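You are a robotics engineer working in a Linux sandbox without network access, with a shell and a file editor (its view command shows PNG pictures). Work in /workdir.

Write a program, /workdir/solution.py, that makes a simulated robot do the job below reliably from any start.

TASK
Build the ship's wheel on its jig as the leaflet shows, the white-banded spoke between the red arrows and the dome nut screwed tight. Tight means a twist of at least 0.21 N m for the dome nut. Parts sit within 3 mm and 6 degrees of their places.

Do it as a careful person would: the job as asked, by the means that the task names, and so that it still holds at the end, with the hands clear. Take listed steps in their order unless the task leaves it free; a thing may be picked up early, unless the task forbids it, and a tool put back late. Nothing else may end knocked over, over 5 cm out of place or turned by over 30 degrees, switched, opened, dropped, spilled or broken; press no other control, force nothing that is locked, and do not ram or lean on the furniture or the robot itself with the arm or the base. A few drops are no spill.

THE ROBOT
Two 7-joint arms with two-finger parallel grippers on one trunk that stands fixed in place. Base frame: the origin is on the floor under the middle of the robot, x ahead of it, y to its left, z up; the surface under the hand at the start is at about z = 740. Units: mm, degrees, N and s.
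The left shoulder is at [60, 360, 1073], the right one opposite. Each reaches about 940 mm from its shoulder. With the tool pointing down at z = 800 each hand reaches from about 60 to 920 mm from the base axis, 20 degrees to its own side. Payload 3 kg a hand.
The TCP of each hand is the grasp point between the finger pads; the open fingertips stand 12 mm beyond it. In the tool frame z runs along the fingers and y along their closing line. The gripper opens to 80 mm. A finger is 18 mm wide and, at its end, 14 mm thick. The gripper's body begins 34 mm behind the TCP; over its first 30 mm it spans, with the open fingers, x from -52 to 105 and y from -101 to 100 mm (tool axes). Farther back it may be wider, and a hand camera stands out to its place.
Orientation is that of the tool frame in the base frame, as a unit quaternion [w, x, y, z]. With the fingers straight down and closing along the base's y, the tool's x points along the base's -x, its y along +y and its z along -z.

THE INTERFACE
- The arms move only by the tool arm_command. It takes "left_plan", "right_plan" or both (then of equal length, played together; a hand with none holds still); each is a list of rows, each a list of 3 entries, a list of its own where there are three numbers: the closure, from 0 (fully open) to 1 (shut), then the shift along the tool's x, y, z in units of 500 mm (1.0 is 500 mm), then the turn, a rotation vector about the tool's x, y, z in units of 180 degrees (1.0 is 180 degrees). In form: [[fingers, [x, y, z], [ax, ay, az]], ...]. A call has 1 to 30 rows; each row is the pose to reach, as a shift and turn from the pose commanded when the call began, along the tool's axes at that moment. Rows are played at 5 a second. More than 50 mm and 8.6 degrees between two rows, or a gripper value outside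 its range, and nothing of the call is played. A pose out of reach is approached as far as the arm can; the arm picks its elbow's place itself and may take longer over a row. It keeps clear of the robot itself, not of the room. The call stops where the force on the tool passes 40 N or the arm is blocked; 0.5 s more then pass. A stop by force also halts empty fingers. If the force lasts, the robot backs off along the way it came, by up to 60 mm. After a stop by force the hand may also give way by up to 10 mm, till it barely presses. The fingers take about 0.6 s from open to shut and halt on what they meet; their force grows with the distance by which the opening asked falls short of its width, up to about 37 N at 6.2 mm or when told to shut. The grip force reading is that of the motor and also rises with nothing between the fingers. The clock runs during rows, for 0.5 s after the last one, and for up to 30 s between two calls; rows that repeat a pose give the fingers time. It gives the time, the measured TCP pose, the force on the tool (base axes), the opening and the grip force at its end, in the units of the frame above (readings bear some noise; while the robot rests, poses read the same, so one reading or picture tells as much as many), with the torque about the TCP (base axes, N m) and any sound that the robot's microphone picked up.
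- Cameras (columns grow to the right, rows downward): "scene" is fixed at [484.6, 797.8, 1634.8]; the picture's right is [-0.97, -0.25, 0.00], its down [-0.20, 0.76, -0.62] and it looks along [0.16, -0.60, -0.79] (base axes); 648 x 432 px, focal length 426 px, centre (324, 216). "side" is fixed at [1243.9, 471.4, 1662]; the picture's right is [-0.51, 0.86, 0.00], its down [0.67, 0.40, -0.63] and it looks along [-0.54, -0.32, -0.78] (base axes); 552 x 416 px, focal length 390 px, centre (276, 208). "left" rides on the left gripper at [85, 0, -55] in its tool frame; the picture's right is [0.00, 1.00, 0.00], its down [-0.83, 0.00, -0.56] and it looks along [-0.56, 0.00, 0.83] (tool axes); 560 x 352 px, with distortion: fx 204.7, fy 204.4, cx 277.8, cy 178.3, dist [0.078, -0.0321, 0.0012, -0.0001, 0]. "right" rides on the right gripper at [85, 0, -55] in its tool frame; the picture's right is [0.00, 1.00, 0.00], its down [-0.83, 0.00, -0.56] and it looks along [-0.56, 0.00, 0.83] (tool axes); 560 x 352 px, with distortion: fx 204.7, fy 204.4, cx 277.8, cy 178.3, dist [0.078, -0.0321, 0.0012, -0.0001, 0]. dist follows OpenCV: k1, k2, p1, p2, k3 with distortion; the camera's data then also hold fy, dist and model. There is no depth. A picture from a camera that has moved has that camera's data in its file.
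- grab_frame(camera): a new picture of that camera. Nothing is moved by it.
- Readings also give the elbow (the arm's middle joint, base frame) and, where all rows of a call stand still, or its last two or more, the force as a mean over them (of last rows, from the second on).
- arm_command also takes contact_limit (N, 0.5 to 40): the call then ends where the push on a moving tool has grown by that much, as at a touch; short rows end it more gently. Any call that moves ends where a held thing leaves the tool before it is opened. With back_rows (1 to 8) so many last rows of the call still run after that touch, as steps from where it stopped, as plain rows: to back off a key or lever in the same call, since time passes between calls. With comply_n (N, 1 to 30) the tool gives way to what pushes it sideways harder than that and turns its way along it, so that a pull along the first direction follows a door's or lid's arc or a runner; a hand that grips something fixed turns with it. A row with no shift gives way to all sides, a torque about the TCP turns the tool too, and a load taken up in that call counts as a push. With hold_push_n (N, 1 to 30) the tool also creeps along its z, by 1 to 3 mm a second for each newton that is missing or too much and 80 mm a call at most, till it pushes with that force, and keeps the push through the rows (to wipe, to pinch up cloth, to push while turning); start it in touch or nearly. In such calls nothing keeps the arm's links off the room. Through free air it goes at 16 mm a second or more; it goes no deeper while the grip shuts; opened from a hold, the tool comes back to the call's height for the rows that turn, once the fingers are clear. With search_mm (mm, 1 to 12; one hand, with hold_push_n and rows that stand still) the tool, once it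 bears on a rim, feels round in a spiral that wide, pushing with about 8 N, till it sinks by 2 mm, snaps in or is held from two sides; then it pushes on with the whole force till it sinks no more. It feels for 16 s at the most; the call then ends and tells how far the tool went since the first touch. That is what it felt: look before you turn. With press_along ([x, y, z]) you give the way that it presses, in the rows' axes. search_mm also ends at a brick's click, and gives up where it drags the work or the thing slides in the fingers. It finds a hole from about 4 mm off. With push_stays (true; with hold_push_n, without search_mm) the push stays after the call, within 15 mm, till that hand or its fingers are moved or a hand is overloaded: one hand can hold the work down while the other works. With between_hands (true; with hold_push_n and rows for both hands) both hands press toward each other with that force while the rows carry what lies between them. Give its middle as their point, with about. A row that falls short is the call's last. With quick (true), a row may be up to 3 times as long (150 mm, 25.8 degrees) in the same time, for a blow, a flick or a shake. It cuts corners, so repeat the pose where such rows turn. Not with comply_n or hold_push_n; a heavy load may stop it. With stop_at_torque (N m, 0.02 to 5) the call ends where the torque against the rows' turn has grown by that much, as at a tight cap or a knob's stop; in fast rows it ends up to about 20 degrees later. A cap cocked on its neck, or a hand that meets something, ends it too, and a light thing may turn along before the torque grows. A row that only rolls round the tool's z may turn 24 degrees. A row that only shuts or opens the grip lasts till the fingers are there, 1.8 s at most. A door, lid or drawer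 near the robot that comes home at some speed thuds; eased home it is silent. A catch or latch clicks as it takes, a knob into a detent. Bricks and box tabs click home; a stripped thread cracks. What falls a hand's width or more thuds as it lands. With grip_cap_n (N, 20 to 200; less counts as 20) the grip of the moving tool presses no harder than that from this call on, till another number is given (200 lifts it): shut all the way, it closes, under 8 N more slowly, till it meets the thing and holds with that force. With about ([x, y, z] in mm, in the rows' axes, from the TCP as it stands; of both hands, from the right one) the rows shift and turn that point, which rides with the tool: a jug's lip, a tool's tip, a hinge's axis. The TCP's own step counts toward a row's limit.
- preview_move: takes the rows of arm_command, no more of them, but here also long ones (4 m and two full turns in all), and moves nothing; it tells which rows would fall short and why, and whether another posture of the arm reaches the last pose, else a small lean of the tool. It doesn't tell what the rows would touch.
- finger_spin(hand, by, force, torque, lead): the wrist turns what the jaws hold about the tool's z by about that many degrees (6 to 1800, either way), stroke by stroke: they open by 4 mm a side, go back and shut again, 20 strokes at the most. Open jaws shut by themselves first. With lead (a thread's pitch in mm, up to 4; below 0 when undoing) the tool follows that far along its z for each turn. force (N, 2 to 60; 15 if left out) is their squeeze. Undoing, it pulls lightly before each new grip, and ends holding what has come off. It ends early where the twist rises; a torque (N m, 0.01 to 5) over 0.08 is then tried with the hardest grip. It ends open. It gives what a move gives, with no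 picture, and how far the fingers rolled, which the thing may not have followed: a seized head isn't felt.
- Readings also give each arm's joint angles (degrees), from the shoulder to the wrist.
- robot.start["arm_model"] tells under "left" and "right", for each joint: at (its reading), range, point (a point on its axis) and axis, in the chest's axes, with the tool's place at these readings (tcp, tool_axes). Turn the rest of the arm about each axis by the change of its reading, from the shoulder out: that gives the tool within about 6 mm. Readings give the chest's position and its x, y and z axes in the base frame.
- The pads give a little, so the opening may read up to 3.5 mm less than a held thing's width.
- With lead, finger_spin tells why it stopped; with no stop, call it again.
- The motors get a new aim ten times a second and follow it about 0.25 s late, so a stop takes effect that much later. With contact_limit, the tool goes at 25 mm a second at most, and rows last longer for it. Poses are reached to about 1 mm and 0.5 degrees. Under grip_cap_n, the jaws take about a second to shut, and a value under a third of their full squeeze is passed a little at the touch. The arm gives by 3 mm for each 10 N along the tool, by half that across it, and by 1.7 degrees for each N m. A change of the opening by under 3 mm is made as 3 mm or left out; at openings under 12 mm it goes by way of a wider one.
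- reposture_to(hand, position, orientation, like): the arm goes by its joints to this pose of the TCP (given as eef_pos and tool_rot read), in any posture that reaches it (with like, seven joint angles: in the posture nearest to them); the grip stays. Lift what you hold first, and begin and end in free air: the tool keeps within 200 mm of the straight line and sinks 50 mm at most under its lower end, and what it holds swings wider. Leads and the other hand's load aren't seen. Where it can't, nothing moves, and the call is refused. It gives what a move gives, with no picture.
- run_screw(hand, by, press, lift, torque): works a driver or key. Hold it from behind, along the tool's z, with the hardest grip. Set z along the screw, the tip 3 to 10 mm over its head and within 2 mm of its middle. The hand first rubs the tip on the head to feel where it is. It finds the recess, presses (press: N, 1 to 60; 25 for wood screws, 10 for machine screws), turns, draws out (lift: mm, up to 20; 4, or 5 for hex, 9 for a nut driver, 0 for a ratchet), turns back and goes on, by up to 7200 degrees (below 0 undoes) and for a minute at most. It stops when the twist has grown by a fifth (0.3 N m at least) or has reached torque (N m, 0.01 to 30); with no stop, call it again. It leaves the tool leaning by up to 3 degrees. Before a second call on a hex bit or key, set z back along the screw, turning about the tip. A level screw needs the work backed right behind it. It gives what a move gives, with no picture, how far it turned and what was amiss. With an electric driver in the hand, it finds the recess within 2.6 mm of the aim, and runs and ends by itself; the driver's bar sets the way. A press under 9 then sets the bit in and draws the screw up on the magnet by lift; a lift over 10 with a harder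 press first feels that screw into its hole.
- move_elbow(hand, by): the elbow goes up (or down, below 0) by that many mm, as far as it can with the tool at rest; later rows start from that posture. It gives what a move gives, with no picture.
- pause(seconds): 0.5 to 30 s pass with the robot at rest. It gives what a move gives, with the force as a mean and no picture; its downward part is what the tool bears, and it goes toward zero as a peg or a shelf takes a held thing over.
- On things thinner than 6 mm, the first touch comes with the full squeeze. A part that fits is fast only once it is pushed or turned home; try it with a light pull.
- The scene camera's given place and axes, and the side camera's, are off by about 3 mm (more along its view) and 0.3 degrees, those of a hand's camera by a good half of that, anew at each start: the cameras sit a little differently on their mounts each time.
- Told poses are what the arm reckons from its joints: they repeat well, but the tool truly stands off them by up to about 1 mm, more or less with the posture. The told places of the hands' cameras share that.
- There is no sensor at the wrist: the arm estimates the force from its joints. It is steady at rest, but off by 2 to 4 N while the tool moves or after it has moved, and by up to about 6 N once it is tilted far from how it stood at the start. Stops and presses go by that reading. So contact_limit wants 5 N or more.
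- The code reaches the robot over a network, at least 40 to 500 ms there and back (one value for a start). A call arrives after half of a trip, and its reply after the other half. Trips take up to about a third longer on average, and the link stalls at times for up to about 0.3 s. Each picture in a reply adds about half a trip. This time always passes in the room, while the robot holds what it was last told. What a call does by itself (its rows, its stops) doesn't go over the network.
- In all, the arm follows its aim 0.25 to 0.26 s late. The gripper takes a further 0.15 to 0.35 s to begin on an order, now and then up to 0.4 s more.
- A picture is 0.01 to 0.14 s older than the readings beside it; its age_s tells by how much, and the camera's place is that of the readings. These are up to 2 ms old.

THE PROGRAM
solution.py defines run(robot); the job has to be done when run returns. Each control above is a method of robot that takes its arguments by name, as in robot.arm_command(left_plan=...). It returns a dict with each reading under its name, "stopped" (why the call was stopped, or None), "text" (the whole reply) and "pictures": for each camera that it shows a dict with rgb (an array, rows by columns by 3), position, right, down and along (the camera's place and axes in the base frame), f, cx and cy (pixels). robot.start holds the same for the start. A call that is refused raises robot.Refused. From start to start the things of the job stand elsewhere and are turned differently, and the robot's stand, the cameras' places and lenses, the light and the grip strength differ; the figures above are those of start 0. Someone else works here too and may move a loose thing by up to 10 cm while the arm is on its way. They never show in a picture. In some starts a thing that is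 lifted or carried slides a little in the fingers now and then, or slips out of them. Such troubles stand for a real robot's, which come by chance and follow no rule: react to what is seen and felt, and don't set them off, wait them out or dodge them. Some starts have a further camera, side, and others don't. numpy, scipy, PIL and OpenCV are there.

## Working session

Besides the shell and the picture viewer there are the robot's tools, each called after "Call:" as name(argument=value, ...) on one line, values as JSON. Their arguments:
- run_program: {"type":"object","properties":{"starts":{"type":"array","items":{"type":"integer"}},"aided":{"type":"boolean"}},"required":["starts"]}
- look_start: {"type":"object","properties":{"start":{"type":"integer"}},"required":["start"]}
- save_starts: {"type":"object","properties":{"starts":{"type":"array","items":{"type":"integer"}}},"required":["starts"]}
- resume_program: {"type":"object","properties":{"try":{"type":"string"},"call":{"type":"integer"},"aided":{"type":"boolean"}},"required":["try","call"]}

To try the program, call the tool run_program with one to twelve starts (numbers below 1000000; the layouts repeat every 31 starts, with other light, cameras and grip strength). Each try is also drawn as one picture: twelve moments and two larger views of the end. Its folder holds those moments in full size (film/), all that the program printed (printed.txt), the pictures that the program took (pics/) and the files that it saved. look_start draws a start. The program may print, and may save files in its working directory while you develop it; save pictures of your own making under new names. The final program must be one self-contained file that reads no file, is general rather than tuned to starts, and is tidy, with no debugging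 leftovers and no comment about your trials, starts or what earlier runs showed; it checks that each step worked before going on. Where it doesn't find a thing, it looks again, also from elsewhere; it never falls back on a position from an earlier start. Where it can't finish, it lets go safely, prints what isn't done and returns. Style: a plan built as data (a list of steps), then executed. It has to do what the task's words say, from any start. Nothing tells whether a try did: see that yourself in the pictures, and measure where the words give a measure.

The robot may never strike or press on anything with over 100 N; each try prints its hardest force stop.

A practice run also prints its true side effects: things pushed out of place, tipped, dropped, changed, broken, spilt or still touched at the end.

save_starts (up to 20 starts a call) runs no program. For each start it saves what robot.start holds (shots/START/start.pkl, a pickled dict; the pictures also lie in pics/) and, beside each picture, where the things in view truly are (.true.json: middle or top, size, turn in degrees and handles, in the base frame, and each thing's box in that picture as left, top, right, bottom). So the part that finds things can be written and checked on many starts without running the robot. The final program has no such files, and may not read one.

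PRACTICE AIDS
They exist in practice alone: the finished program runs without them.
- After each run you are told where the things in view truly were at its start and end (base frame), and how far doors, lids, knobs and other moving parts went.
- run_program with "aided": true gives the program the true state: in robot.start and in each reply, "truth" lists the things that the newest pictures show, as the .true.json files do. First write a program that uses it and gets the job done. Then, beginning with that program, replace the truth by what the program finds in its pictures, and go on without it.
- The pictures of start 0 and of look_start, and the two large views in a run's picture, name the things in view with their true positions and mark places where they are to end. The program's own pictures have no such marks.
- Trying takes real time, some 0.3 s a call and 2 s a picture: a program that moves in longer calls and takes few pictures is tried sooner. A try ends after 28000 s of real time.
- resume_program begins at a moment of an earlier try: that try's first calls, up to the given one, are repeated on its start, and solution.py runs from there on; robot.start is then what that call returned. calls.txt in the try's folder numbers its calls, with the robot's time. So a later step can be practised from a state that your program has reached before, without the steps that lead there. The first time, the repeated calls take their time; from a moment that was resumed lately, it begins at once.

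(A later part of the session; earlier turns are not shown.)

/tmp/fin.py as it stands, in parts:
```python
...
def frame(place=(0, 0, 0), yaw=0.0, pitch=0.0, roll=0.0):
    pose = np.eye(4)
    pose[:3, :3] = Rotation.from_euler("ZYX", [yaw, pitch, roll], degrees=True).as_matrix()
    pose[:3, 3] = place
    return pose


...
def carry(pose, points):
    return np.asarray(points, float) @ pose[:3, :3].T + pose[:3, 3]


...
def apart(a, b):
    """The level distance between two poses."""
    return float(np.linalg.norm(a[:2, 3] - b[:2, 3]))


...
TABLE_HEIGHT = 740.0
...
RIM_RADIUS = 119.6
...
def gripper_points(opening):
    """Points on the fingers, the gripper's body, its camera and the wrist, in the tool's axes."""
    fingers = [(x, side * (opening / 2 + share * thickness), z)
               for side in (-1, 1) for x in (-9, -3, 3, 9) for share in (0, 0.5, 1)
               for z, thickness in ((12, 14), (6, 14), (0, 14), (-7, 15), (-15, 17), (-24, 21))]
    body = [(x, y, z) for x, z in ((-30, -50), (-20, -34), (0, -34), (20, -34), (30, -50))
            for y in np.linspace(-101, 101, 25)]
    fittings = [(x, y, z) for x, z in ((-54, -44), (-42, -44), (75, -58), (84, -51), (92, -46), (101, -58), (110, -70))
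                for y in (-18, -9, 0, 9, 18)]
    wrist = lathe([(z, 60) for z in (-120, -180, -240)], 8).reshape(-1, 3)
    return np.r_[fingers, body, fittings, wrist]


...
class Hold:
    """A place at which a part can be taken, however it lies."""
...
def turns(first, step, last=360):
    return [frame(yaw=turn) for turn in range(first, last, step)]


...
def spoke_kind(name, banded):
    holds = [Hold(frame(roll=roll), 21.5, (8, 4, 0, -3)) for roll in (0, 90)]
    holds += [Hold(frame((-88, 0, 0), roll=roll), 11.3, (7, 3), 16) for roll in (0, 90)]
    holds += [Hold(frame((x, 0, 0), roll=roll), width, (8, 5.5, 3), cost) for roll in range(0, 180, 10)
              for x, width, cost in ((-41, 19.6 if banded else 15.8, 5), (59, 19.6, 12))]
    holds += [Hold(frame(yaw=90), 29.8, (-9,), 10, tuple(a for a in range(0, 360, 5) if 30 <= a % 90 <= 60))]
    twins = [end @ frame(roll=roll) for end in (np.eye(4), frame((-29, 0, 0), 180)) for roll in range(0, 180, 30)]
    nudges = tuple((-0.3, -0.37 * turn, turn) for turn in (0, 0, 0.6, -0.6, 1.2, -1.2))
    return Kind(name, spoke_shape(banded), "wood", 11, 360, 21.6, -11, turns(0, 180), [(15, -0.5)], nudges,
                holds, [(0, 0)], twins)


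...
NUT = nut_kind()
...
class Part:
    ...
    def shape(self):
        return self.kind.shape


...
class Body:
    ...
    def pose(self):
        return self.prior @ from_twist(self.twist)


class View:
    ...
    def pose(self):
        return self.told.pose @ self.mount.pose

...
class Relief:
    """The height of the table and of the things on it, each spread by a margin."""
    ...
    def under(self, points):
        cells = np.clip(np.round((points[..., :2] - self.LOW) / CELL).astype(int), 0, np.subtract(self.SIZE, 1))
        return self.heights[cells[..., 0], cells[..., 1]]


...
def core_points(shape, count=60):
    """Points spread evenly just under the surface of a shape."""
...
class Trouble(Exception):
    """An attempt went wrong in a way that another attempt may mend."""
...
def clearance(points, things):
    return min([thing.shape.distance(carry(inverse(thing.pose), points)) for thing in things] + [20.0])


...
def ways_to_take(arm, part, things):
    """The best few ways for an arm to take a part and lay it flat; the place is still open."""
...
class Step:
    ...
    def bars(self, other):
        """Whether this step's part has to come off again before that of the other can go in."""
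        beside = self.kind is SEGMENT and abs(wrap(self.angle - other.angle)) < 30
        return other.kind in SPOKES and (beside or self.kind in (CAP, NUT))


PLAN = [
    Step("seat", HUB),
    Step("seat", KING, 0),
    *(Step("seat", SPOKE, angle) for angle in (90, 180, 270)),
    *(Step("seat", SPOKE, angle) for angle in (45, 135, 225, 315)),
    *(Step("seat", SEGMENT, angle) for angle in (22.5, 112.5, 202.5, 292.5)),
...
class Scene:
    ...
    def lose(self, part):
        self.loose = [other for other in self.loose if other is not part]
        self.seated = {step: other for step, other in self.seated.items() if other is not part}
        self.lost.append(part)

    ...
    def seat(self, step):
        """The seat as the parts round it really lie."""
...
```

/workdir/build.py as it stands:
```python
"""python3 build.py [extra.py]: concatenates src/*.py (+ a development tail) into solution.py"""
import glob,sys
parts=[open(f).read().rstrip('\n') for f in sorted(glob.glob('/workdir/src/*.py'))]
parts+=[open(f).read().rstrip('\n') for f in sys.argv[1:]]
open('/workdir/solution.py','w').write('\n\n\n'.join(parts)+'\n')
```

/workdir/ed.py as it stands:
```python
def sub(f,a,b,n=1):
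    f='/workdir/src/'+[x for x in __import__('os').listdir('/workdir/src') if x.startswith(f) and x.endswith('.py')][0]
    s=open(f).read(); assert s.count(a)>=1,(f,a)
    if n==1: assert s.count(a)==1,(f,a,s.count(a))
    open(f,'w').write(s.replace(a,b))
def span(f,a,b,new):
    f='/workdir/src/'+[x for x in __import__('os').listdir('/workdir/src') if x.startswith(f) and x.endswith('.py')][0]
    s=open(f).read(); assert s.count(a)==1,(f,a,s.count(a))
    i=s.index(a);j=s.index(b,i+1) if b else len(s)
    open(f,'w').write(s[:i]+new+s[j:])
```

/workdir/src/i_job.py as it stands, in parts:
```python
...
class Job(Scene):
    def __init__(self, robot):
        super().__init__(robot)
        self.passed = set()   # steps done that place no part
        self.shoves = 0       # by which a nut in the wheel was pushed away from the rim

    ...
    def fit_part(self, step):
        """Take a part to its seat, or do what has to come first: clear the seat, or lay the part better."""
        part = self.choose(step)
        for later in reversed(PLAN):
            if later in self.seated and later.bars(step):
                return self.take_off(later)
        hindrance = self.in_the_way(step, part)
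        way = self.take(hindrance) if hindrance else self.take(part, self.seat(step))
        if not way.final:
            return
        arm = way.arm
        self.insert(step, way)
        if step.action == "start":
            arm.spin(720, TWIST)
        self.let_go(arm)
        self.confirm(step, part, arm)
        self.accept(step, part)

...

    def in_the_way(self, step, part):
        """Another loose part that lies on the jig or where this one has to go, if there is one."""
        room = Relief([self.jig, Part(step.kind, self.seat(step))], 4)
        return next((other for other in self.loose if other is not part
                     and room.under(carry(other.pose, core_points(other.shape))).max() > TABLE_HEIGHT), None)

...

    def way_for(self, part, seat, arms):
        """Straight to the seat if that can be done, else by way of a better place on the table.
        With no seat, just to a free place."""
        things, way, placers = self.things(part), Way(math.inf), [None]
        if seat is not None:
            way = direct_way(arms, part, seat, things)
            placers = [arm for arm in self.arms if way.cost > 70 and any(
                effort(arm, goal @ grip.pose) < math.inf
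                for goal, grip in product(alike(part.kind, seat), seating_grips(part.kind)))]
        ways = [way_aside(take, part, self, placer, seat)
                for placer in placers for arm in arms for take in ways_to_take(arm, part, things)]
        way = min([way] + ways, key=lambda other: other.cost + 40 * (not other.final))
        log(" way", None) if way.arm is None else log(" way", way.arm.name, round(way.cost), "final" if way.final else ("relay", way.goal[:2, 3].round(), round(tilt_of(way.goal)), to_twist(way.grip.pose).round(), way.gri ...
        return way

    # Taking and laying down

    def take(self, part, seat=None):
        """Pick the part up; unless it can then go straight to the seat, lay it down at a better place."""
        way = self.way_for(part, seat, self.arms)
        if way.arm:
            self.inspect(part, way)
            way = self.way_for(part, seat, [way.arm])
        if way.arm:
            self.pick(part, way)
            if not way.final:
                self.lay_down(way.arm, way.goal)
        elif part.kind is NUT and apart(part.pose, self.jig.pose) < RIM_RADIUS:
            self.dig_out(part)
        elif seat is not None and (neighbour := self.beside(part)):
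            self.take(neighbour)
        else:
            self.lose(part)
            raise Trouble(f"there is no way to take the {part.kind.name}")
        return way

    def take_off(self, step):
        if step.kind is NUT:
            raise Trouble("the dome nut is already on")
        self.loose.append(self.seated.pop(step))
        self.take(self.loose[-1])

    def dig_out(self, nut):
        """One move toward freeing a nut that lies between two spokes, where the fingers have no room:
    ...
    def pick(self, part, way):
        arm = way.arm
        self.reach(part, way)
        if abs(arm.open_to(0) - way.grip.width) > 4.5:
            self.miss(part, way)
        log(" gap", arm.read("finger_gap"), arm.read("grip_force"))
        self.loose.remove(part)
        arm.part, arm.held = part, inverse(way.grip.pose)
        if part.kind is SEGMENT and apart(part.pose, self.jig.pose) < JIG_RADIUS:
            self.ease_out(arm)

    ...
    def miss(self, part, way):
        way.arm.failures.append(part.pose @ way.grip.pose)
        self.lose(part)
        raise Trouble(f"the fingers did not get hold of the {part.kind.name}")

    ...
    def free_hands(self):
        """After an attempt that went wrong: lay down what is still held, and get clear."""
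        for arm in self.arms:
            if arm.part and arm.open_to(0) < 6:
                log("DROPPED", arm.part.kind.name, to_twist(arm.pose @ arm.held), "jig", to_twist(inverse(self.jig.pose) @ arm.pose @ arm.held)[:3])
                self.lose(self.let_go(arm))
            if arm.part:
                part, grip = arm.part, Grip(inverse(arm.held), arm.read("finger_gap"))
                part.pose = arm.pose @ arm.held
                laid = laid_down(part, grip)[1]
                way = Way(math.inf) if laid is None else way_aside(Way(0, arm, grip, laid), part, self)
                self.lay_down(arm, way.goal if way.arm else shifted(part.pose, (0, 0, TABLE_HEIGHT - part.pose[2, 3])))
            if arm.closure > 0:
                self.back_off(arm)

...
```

```bash
cd /workdir && rm -rf src_049 && cp -r src src_049 && python3 - <<'EOF'
from ed import *
sub('i','''        self.shoves = 0       # by which''','''        self.hemmed = set()   # loose parts for which room was made, so that they can be moved
        self.shoves = 0       # by which''')
sub('i','''        for later in reversed(PLAN):
            if later in self.seated and later.bars(step):
                return self.take_off(later)
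        hindrance = self.in_the_way(step, part)
        way = self.take(hindrance) if hindrance else self.take(part, self.seat(step))
        if not way.final:
''','''        if later := self.barring(step):
            return self.take_off(later)
        hindrance = self.in_the_way(step, part)
        way = self.take(hindrance) if hindrance else self.take(part, self.seat(step))
        if not way.arm:
            self.make_room(hindrance or part)
        if not way.final:
''')
span('i','    def in_the_way(self, step, part):','    def way_for(','''    def barring(self, step):
        """A step whose part has to come off before that of this one can go in or out, if there is one."""
        return next((later for later in reversed(PLAN) if later in self.seated and later.bars(step)), None)

    def in_the_way(self, step, part):
        """Another loose part that is hemmed in, or lies on the jig or where this one has to go, if there is one."""
        room = Relief([self.jig, Part(step.kind, self.seat(step))], 4)
        return next((other for other in self.loose if other is not part and (
            other in self.hemmed or room.under(carry(other.pose, core_points(other.shape))).max() > TABLE_HEIGHT)), None)

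    def hemming(self, part):
        """A neighbour to be moved, if there is one: best one without which the part can be taken, else a loose one."""
        points, things = carry(part.pose, part.shape.points[::5]), self.things(part)
        near = [other for other in self.loose + [other for other in self.seated.values() if other.kind.stuff == "wood"]
                if other is not part and clearance(points, [other]) < 20]
        freeing = [other for other in near if any(
            ways_to_take(arm, part, [thing for thing in things if thing is not other]) for arm in self.arms)]
        log(" hemming", [(o.kind.name, o.pose[:2, 3].round(), o in freeing) for o in near])
        return next((other for other in freeing + [other for other in near if other in self.loose]
                     if self.way_for(other, None, self.arms).arm), None)

''')
span('i','''        elif part.kind is NUT and apart(part.pose, self.jig.pose) < RIM_RADIUS:''','''    def take_off(''','''        return way

    def make_room(self, part):
        """One move toward freeing a part at which the fingers have no room."""
        steps = {other: step for step, other in self.seated.items()}
        if part.kind is NUT and apart(part.pose, self.jig.pose) < RIM_RADIUS:
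            self.dig_out(part)
        elif (neighbour := self.hemming(part)) is None:
            self.lose(part)
            raise Trouble(f"there is no way to take the {part.kind.name}")
        elif neighbour in steps:
            self.hemmed.add(part)
            self.take_off(self.barring(steps[neighbour]) or steps[neighbour])
        else:
            self.take(neighbour)

''')
sub('i','''        self.loose.remove(part)
        arm.part, arm.held''','''        self.loose.remove(part)
        self.hemmed.discard(part)
        arm.part, arm.held''')
sub('i','''        way.arm.failures.append(part.pose @ way.grip.pose)
''','''        for arm in self.arms:
            arm.failures += [part.pose @ way.grip.pose @ turn for turn in turns(0, 180)]
''')
sub('c','''    holds += [Hold(frame(yaw=90), 29.8, (-9,), 10, tuple(a for a in range(0, 360, 5) if 30 <= a % 90 <= 60))]''',
'''    diagonals = tuple(pitch for pitch in range(0, 360, 5) if 30 <= pitch % 90 <= 60)
    holds += [Hold(frame(yaw=90), 29.8, (-10.5 if banded else -9,), 10, diagonals)]''')
sub('c','''    body = [(x, y, z) for x, z in ((-30, -50), (-20, -34), (0, -34), (20, -34), (30, -50))
            for y in np.linspace(-101, 101, 25)]''','''    section = [(x, -34) for x in np.linspace(-20, 20, 7)] + [(-30, -50), (-25, -42), (25, -42), (30, -50)]
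    body = [(x, y, z) for x, z in section for y in np.linspace(-101, 101, 31)]''')
EOF
python3 final.py /tmp/fin.py; awk 'length>120' /tmp/fin.py; grep -n "def take_off" -B3 -A8 src/i_job.py; tail -3 runs/049_start60/calls.txt | cut -c1-200; for s in 45 60 61; do grep -E "^STEP" runs/049_start$s/log.txt | tail -1; done
```

```text
unused def run
long 1737 121 other in self.hemmed or room.under(carry(other.pose, core_points(other
2001 lines
            other in self.hemmed or room.under(carry(other.pose, core_points(other.shape))).max() > TABLE_HEIGHT)), None)
174-        else:
175-            self.take(neighbour)
176-
177:    def take_off(self, step):
178-        if step.kind is NUT:
179-            raise Trouble("the dome nut is already on")
180-        self.loose.append(self.seated.pop(step))
181-        self.take(self.loose[-1])
182-
183-    def dig_out(self, nut):
184-        """One move toward freeing a nut that lies between two spokes, where the fingers have no room:
185-        push it away from the rim, take the segment out, push it out through the gap."""
391 1056.2 s reposture_to
392 1056.6 s grab_frame
393 1073.1 s reposture_to
STEP seat the spoke at 225 degrees
STEP seat the segment at 112.5 degrees
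STEP seat the white-banded spoke at 0 degrees
```

```bash
cd /workdir && python3 - <<'EOF'
from ed import *
span('i','''        return next((other for other in self.loose if other is not part and (''','''    def hemming(''','''        for other in self.loose:
            lies_there = room.under(carry(other.pose, core_points(other.shape))).max() > TABLE_HEIGHT
            if other is not part and (lies_there or other in self.hemmed):
                return other
        return None

''')
EOF
grep -E "^STEP|^DROPPED" runs/049_start45/log.txt | uniq | tail -6 | cut -c1-120
sed -e 's/%JIG%/(535,70)/; s/%N%/10/; s/%LOST%/[(SEGMENT,(453,45))]/; s/%STOP%/12/' t_resume2.py > /tmp/t.py && python3 build.py devtail.py /tmp/t.py
```

```text
STEP seat the segment at 112.5 degrees
STEP seat the segment at 202.5 degrees
DROPPED segment [ 589.07  -70.14  794.9     0.12   -0.12 -176.44] jig [ -94.68 -141.25   42.9 ]
STEP seat the segment at 202.5 degrees
DROPPED segment [ 573.84   24.76  795.4    -0.11   -0.11 -157.67] jig [-110.03  -46.36   43.4 ]
STEP seat the spoke at 225 degrees
```

Call:
resume_program(try="049_start60", call=393)

```text
start 60: the program ran to its end; ended at 1398 s after 136 calls; force stops 0; side effects: none; picture: runs/050_start60/film.png
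truly, at the start (base frame, mm): wheel hub middle [684.0, -86.0, 758.0], turned 84.0 degrees; wheel spoke middle [578.0, 446.0, 751.0], turned 89.0 degrees; rim segment middle [352.0, -195.0, 750.0], turned -10.0 degrees; wheel spoke middle [443.0, 402.0, 751.0], turned -87.0 degrees; rim segment middle [354.0, -315.0, 750.0], turned -13.0 degrees; king spoke middle [494.0, 408.0, 751.0], turned 88.0 degrees; rim segment middle [462.0, -219.0, 750.0], turned -120.0 degrees; wheel spoke middle [722.0, 363.0, 751.0], turned 93.0 degrees; rim segment middle [549.0, -332.0, 750.0], turned 20.0 degrees; wheel spoke middle [352.0, 430.0, 751.0], turned -95.0 degrees; rim segment middle [642.0, -397.0, 750.0], turned -49.0 degrees; wheel spoke middle [535.0, 409.0, 751.0], turned -91.0 degrees; rim segment middle [432.0, -318.0, 750.0], turned 0.0 degrees; wheel spoke middle [663.0, 324.0, 751.0], turned -87.0 degrees; rim segment middle [554.0, -218.0, 750.0], turned 9.0 degrees; wheel spoke middle [397.0, 414.0, 751.0], turned 90.0 degrees
truly, at the end (base frame, mm): wheel hub middle [535.0, 70.0, 770.0], turned 89.0 degrees; wheel spoke middle [608.0, 143.0, 763.0], turned 45.0 degrees; rim segment middle [352.0, -195.0, 750.0], turned -10.0 degrees; wheel spoke middle [462.0, -3.0, 763.0], turned -135.0 degrees; rim segment middle [354.0, -315.0, 750.0], turned -13.0 degrees; king spoke middle [638.0, 70.0, 763.0], turned 0.0 degrees; rim segment middle [427.0, 24.0, 762.0], turned -157.0 degrees; wheel spoke middle [608.0, -3.0, 763.0], turned -45.0 degrees; rim segment middle [549.0, -332.0, 750.0], turned 20.0 degrees; wheel spoke middle [462.0, 143.0, 763.0], turned 136.0 degrees; rim segment middle [642.0, -397.0, 750.0], turned -49.0 degrees; wheel spoke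 middle [432.0, 70.0, 763.0], turned -180.0 degrees; rim segment middle [489.0, 178.0, 762.0], turned 113.0 degrees; wheel spoke middle [535.0, -34.0, 763.0], turned -90.0 degrees; rim segment middle [643.0, 114.0, 762.0], turned 22.0 degrees; wheel spoke middle [535.0, 173.0, 763.0], turned 90.0 degrees
```

```bash
cd /workdir && ./R 050; grep -E "^STEP|hemming|way |TROUBLE" runs/050_start60/log.txt | cut -c1-140 | head -40
sed -e 's/%JIG%/(685,70)/; s/%N%/11/; s/%LOST%/[(SEGMENT,(542,-31))]/; s/%STOP%/12/' t_resume2.py > /tmp/t.py && python3 build.py devtail.py /tmp/t.py
```

```text
== 050_start60 missing {'segment': 1} ?seg(452,44,762 t0 0.84) |g112.5 relayr15 |s180 ?spo(579,-160,751 t0 0.87) relayl5 + ?seg(560,299,750 t0 0.91) |g202.5 END []
STEP seat the segment at 112.5 degrees
 way None
 hemming [('spoke', array([415.,  70.]), True), ('spoke', array([450., -14.]), True)]
 way right 15 ('relay', array([ 580., -160.]), 0, array([ 59.,   0.,   4., 180.,   0.,   0.]), 19.6) [415.05  70.17] lean 0 [131.  20.  55.]
 way right 15 ('relay', array([ 580., -160.]), 0, array([ 59.,   0.,   4., 180.,   0.,   0.]), 19.6) [415.05  70.17] lean 0 [131.  20.  55.]
 way right 15 ('relay', array([ 580., -160.]), 0, array([ 59.,   0.,   4., 180.,   0.,   0.]), 19.6) [415.95  70.84] lean 0 [131.  20.  55.]
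STEP seat the spoke at 180 degrees
 way left 4 ('relay', array([560., 300.]), 0, array([  -0.,   -0.,    5., -127., -127.,   -0.]), 25.7) [452.87  44.98] lean 0 [135.  18.  44
 way left 5 ('relay', array([560., 300.]), 0, array([  -0.,   -0.,    5., -127., -127.,   -0.]), 25.7) [453.16  44.82] lean 0 [135.  18.  43
STEP seat the spoke at 180 degrees
 way right 3 final [ 579.75 -160.14] lean 0 [ 123.   22. -159.] [ 124.   23. -130.]
 way right 3 final [ 579.04 -160.6 ] lean 0 [ 123.   22. -159.] [ 124.   23. -130.]
STEP seat the segment at 112.5 degrees
 way left 3 final [560.56 299.91] lean 0 [134.  16.  11.] [142.  14.  45.]
 way left 3 final [561.17 300.17] lean 0 [134.  16.  11.] [142.  14.  45.]
STEP seat the segment at 202.5 degrees
 way right 3 final [ 467.49 -207.75] lean 0 [147.   9. -95.] [129.  20. -66.]
 way right 3 final [ 467.96 -207.94] lean 0 [147.   9. -95.] [129.  20. -66.]
```

Call:
resume_program(try="049_start45", call=533)

```text
start 45: the program ran to its end; ended at 1629 s after 222 calls; force stops 0; side effects: none; picture: runs/051_start45/film.png
truly, at the start (base frame, mm): wheel hub middle [831.0, -135.0, 758.0], turned 176.0 degrees; wheel spoke middle [733.0, 392.0, 751.0], turned 88.0 degrees; rim segment middle [507.0, -236.0, 750.0], turned 23.0 degrees; wheel spoke middle [588.0, 377.0, 751.0], turned -90.0 degrees; rim segment middle [509.0, -334.0, 750.0], turned 126.0 degrees; king spoke middle [641.0, 421.0, 751.0], turned 86.0 degrees; rim segment middle [686.0, -212.0, 750.0], turned -13.0 degrees; wheel spoke middle [867.0, 375.0, 751.0], turned 57.0 degrees; rim segment middle [571.0, -417.0, 750.0], turned 79.0 degrees; wheel spoke middle [486.0, 381.0, 751.0], turned -88.0 degrees; rim segment middle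 [620.0, -159.0, 750.0], turned -9.0 degrees; wheel spoke middle [693.0, 387.0, 751.0], turned -90.0 degrees; rim segment middle [645.0, -313.0, 750.0], turned 3.0 degrees; wheel spoke middle [775.0, 385.0, 751.0], turned -90.0 degrees; rim segment middle [775.0, -259.0, 750.0], turned 61.0 degrees; wheel spoke middle [541.0, 350.0, 751.0], turned 96.0 degrees
truly, at the end (base frame, mm): wheel hub middle [685.0, 70.0, 770.0], turned 180.0 degrees; wheel spoke middle [686.0, 173.0, 763.0], turned 90.0 degrees; rim segment middle [507.0, -236.0, 750.0], turned 23.0 degrees; wheel spoke middle [685.0, -34.0, 763.0], turned -90.0 degrees; rim segment middle [590.0, -148.0, 750.0], turned 171.0 degrees; king spoke middle [788.0, 69.0, 763.0], turned 0.0 degrees; rim segment middle [792.0, 113.0, 762.0], turned 22.0 degrees; wheel spoke middle [757.0, -2.0, 763.0], turned -45.0 degrees; rim segment middle [628.0, 421.0, 755.0], turned -108.0 degrees; wheel spoke middle [612.0, 143.0, 763.0], turned 135.0 degrees; rim segment middle [621.0, -159.0, 750.0], turned -9.0 degrees; wheel spoke middle [581.0, 70.0, 763.0], turned 180.0 degrees; rim segment middle [576.0, 24.0, 762.0], turned -157.0 degrees; wheel spoke middle [612.0, -4.0, 763.0], turned -135.0 degrees; rim segment middle [641.0, 177.0, 762.0], turned 112.0 degrees; wheel spoke middle [758.0, 142.0, 763.0], turned 45.0 degrees
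seat the spoke at 225 degrees: the fingers did not get hold of the segment
seat the spoke at 225 degrees: the fingers did not get hold of the segment
seat the spoke at 225 degrees: the fingers did not get hold of the segment
seat the spoke at 225 degrees: the segment slipped out of the fingers
seat the spoke at 225 degrees: the fingers did not get hold of the segment
seat the spoke at 225 degrees: the fingers did not get hold of the segment
seat the spoke at 225 degrees: the fingers did not get hold of the segment
```

```bash
cd /workdir && ./R 051; grep -E "^STEP|hemming|way |TROUBLE| down| gap" runs/051_start45/log.txt | sed -E 's/the force on the tool changed.*tool got//; s/array//g; s/ +/ /g' | uniq | cut -c1-170 | head -70
```

```text
== 051_start45 missing {'segment': 1, 'dome nut': 1} ?seg(542,-31,767 t54 0.80) MOVED spoke ?spo(599,-13,764 t6 0.83) |s225 relayl50 !fingers did not get hold of the segment + lag [-1.1 1.9 -0.93 0.41 -0.27 -0.02] ?seg(543,-31,768 t50 0.81) relayr50 !fingers did not get hold of the segment + ?seg(543,-30,768 t53 0.81) relayl76 !fingers did not get hold of the segment + ?seg(545,-30,769 t48 0.81) relayr44 !SLIP + drop(r188,z44) ?seg(526,-26,761 t63 0.85) relayl51 !fingers did not get hold of the segment + ?seg(526,-26,761 t63 0.85) relayl81 !fingers did not get hold of the segment + ?seg(526,-25,761 t63 0.84) relayl111 !fingers did not get hold of the segment + ?seg(526,-25,761 t63 0.86) relayl129 + ?seg(627,421,752 t90 0.89) |g202.5 END []
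STEP seat the spoke at 225 degrees
 way left 50 ('relay', ([500., -80.]), 6, ([ -7., 31., 11., 125., -109., 48.]), 28.7) [542.02 -31.97] lean 37 [109. 29. -8.] [65. 82. -5.]
 way left 50 ('relay', ([500., -80.]), 6, ([ -7., 31., 11., 125., -109., 48.]), 28.7) [543.35 -32.92] lean 38 [108. 29. -8.] [65. 82. -5.]
 down stopped in row 8 (left hand): [-0.74 1.94 -6.82 0.32 -0.25 -0.08] [0.8, -1.6, -1.1] 35.3
TROUBLE the fingers did not get hold of the segment
STEP seat the spoke at 225 degrees
 way right 47 ('relay', ([ 500., -100.]), 6, ([ -6., -27., 12., 134., 112., 32.]), 28.7) [543. -31.43] lean 38 [121. 17. -17.] [117. 45. -47.]
 way right 50 ('relay', ([ 500., -100.]), 6, ([ -5., 21., 12., -108., -138., -32.]), 28.7) [543.21 -32.07] lean 46 [127. 15. -36.] [124. 39. -71.]
 down stopped in row 8 (right hand): [ 1.98 -1.31 -4.2 -0.12 -0.24 -0.07] [2.1, -1.9, 1.9] 35.8
TROUBLE the fingers did not get hold of the segment
STEP seat the spoke at 225 degrees
 way left 74 ('relay', ([520., 260.]), 0, ([ -5., 31., 11., 124., -104., 41.]), 27.3) [543.16 -30.52] lean 41 [109. 28. -1.] [120. 51. -52.]
 way left 76 ('relay', ([520., 260.]), 0, ([ -5., 31., 11., 124., -104., 41.]), 27.3) [544.51 -31.75] lean 41 [109. 28. -1.] [120. 50. -52.]
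 down stopped in row 8 (left hand): [-0.42 0.4 -5.75 -0. -0.19 -0.47] [2.9, -0.4, -1.1] 34.1
TROUBLE the fingers did not get hold of the segment
STEP seat the spoke at 225 degrees
 way right 44 ('relay', ([ 500., -100.]), 6, ([ -4., -16., 12., 129., 120., 33.]), 28.7) [545.61 -30.49] lean 38 [122. 16. -27.] [119. 43. -57.]
 way right 44 ('relay', ([ 500., -100.]), 6, ([ -4., -16., 12., 129., 120., 33.]), 28.7) [545.85 -30.79] lean 38 [122. 16. -27.] [119. 43. -57.]
 down None [ 0.09 0.16 -0.15 -0.31 0.03 -0.04] [0.5, -0.7, 0.6] 35.8
 gap 26.6 40.2
TROUBLE the segment slipped out of the fingers
STEP seat the spoke at 225 degrees
 way left 50 ('relay', ([500., -80.]), 6, ([ -7., 31., 11., 125., -109., 48.]), 28.7) [526.82 -26.92] lean 39 [99. 48. 30.] [ 66. 81. -18.]
 way left 51 ('relay', ([500., -80.]), 6, ([ -7., 31., 11., 125., -109., 48.]), 28.7) [528.26 -27.13] lean 39 [99. 48. 30.] [ 66. 81. -19.]
 down stopped in row 8 (left hand): [-1.58 -0.07 -9.84 0.52 -0.48 -0.13] [2.1, -0.5, -1.2] 36.0
TROUBLE the fingers did not get hold of the segment
STEP seat the spoke at 225 degrees
 way left 81 ('relay', ([500., -80.]), 6, ([ -7., 31., 11., 125., -109., 48.]), 28.7) [526.8 -26.39] lean 39 [99. 48. 31.] [ 66. 81. -18.]
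 way left 81 ('relay', ([500., -80.]), 6, ([ -7., 31., 11., 125., -109., 48.]), 28.7) [528.44 -26.68] lean 39 [98. 49. 30.] [ 66. 81. -19.]
 down stopped in row 7 (left hand): [ -0.92 0.23 -10.56 0.09 -0.12 -0.15] [1.4, -1.7, 0.2] 35.3
TROUBLE the fingers did not get hold of the segment
STEP seat the spoke at 225 degrees
 way left 110 ('relay', ([500., -80.]), 6, ([ -7., 31., 11., 125., -109., 48.]), 28.7) [526.75 -25.84] lean 39 [99. 48. 31.] [ 66. 81. -18.]
 way left 111 ('relay', ([500., -80.]), 6, ([ -7., 31., 11., 125., -109., 48.]), 28.7) [528.25 -26.61] lean 39 [98. 49. 30.] [ 66. 81. -19.]
 down stopped in row 7 (left hand): [-1.27 -0.04 -9.79 0.14 -0.12 0.02] [1.0, -0.4, 2.0] 35.3
TROUBLE the fingers did not get hold of the segment
STEP seat the spoke at 225 degrees
 way left 124 ('relay', ([620., 420.]), 60, ([-13., 29., -0., -49., 94., -94.]), 19.4) [526.6 -25.59] lean 30 [ 81. 72. -30.] [126. 16. 25.]
 way left 129 ('relay', ([620., 420.]), 60, ([-13., 29., -0., -49., 94., -94.]), 19.4) [527.62 -26.1 ] lean 29 [ 82. 71. -30.] [127. 14. 25.]
 down None [ 0.12 0.08 -0.16 0.18 -0.09 -0.03] [0.8, 0.2, -1.1] 26.4
 gap 19.2 39.7
STEP seat the spoke at 225 degrees
 way left 1 final [599.19 -10.22] lean 8 [100. 38. -91.] [ 101. 35. -100.]
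 way left 1 final [600.77 -10.78] lean 8 [ 99. 38. -91.] [ 101. 35. -100.]
 down None [0.23 0.1 0.41 0.23 0.17 0.14] [-0.7, 0.2, -0.4] 29.0
 gap 21.6 39.6
STEP seat the segment at 202.5 degrees
 way right 5 final [ 646.59 -311.53] lean 0 [116. 26. 92.] [104. 33. -76.]
 way right 5 final [ 646.88 -311.84] lean 0 [116. 26. 92.] [104. 33. -76.]
 down None [ 0.06 -0.37 -0.17 -0.09 0.24 0.13] [-0.6, -0.7, 0.9] 32.9
 gap 25.9 39.8
```

View /workdir/runs/051_start45/film.png

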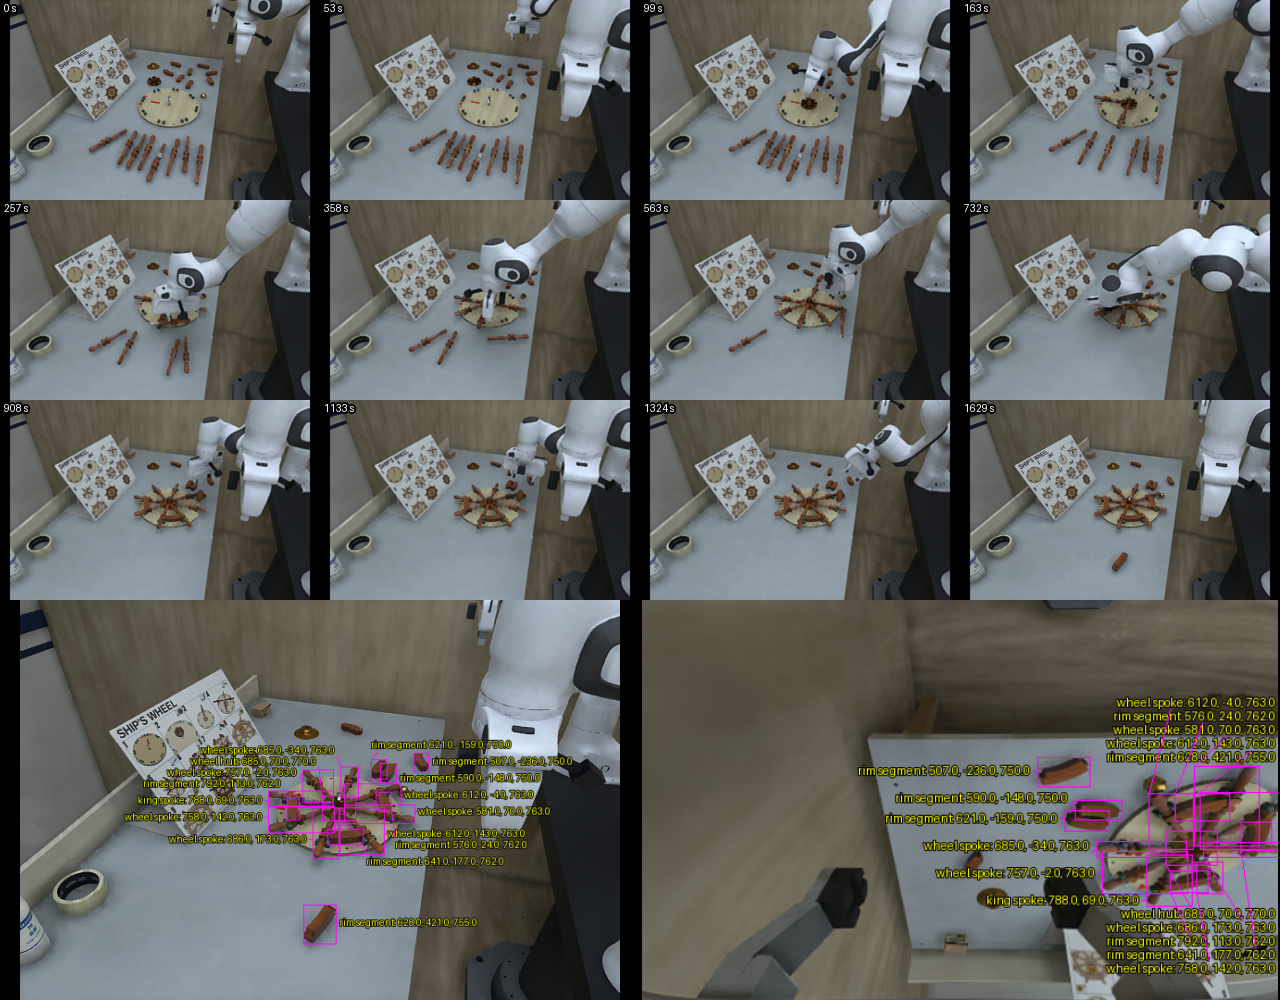

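```bash
cd /workdir && cat t_drop2.py && python3 build.py devtail.py t_drop2.py
```

```text
import random,os
DROP_P={'hub':.6,'spoke':.35,'white-banded spoke':.6,'segment':.3,'cap':.6,'dome nut':.6}
_bring=Job.bring
_dropped=Counter()
def bring(self,arm,goal):
    rng=random.Random(time.time())
    path=carrying_path(arm,goal,self)
    key=(len(self.seated))
    over=list(range(len(path)))
    if _dropped[key]<2 and rng.random()<DROP_P[arm.part.kind.name]:
        _dropped[key]+=1
        k=rng.choice(over+over[-1:])
        log("FORCED",arm.part.kind.name,k,len(path))
        gap=arm.read("finger_gap")
        poses=path[:k+1]
        if len(poses)>4: arm.go(*poses[:-3]);poses=poses[-3:]
        else: arm.go(poses[0])
        # open while moving
        rows=[arm.aim]
        for pose in poses+path[k+1:k+2]:
            start,twist=rows[-1],to_twist(inverse(arm.error@rows[-1])@pose)
            n=math.ceil(max(np.linalg.norm(twist[:3])/45,np.linalg.norm(twist[3:])/8,.1))
            rows+=[start@from_twist(twist*(i+1)/n) for i in range(n)]
        rows=rows[1:]+rows[-1:]*2
        plan=[]
        for i,r in enumerate(rows):
            t=to_twist(inverse(arm.aim)@r)
            plan.append([1.0 if i<len(rows)-6 else 1-(gap+14)/80,(t[:3]/500).tolist(),(t[3:]/180).tolist()])
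        arm.state=self.robot.arm_command(**{f"{arm.name}_plan":plan});arm.aim=arm.told
        arm.open_to(gap+25)
        arm.go(arm.within_reach(shifted(arm.pose,(0,0,25))))
        arm.held=inverse(arm.pose)@shifted(arm.pose,(0,0,-25))@arm.held
        raise Trouble("forced drop")
    _bring(self,arm,goal)
Job.bring=bring
```

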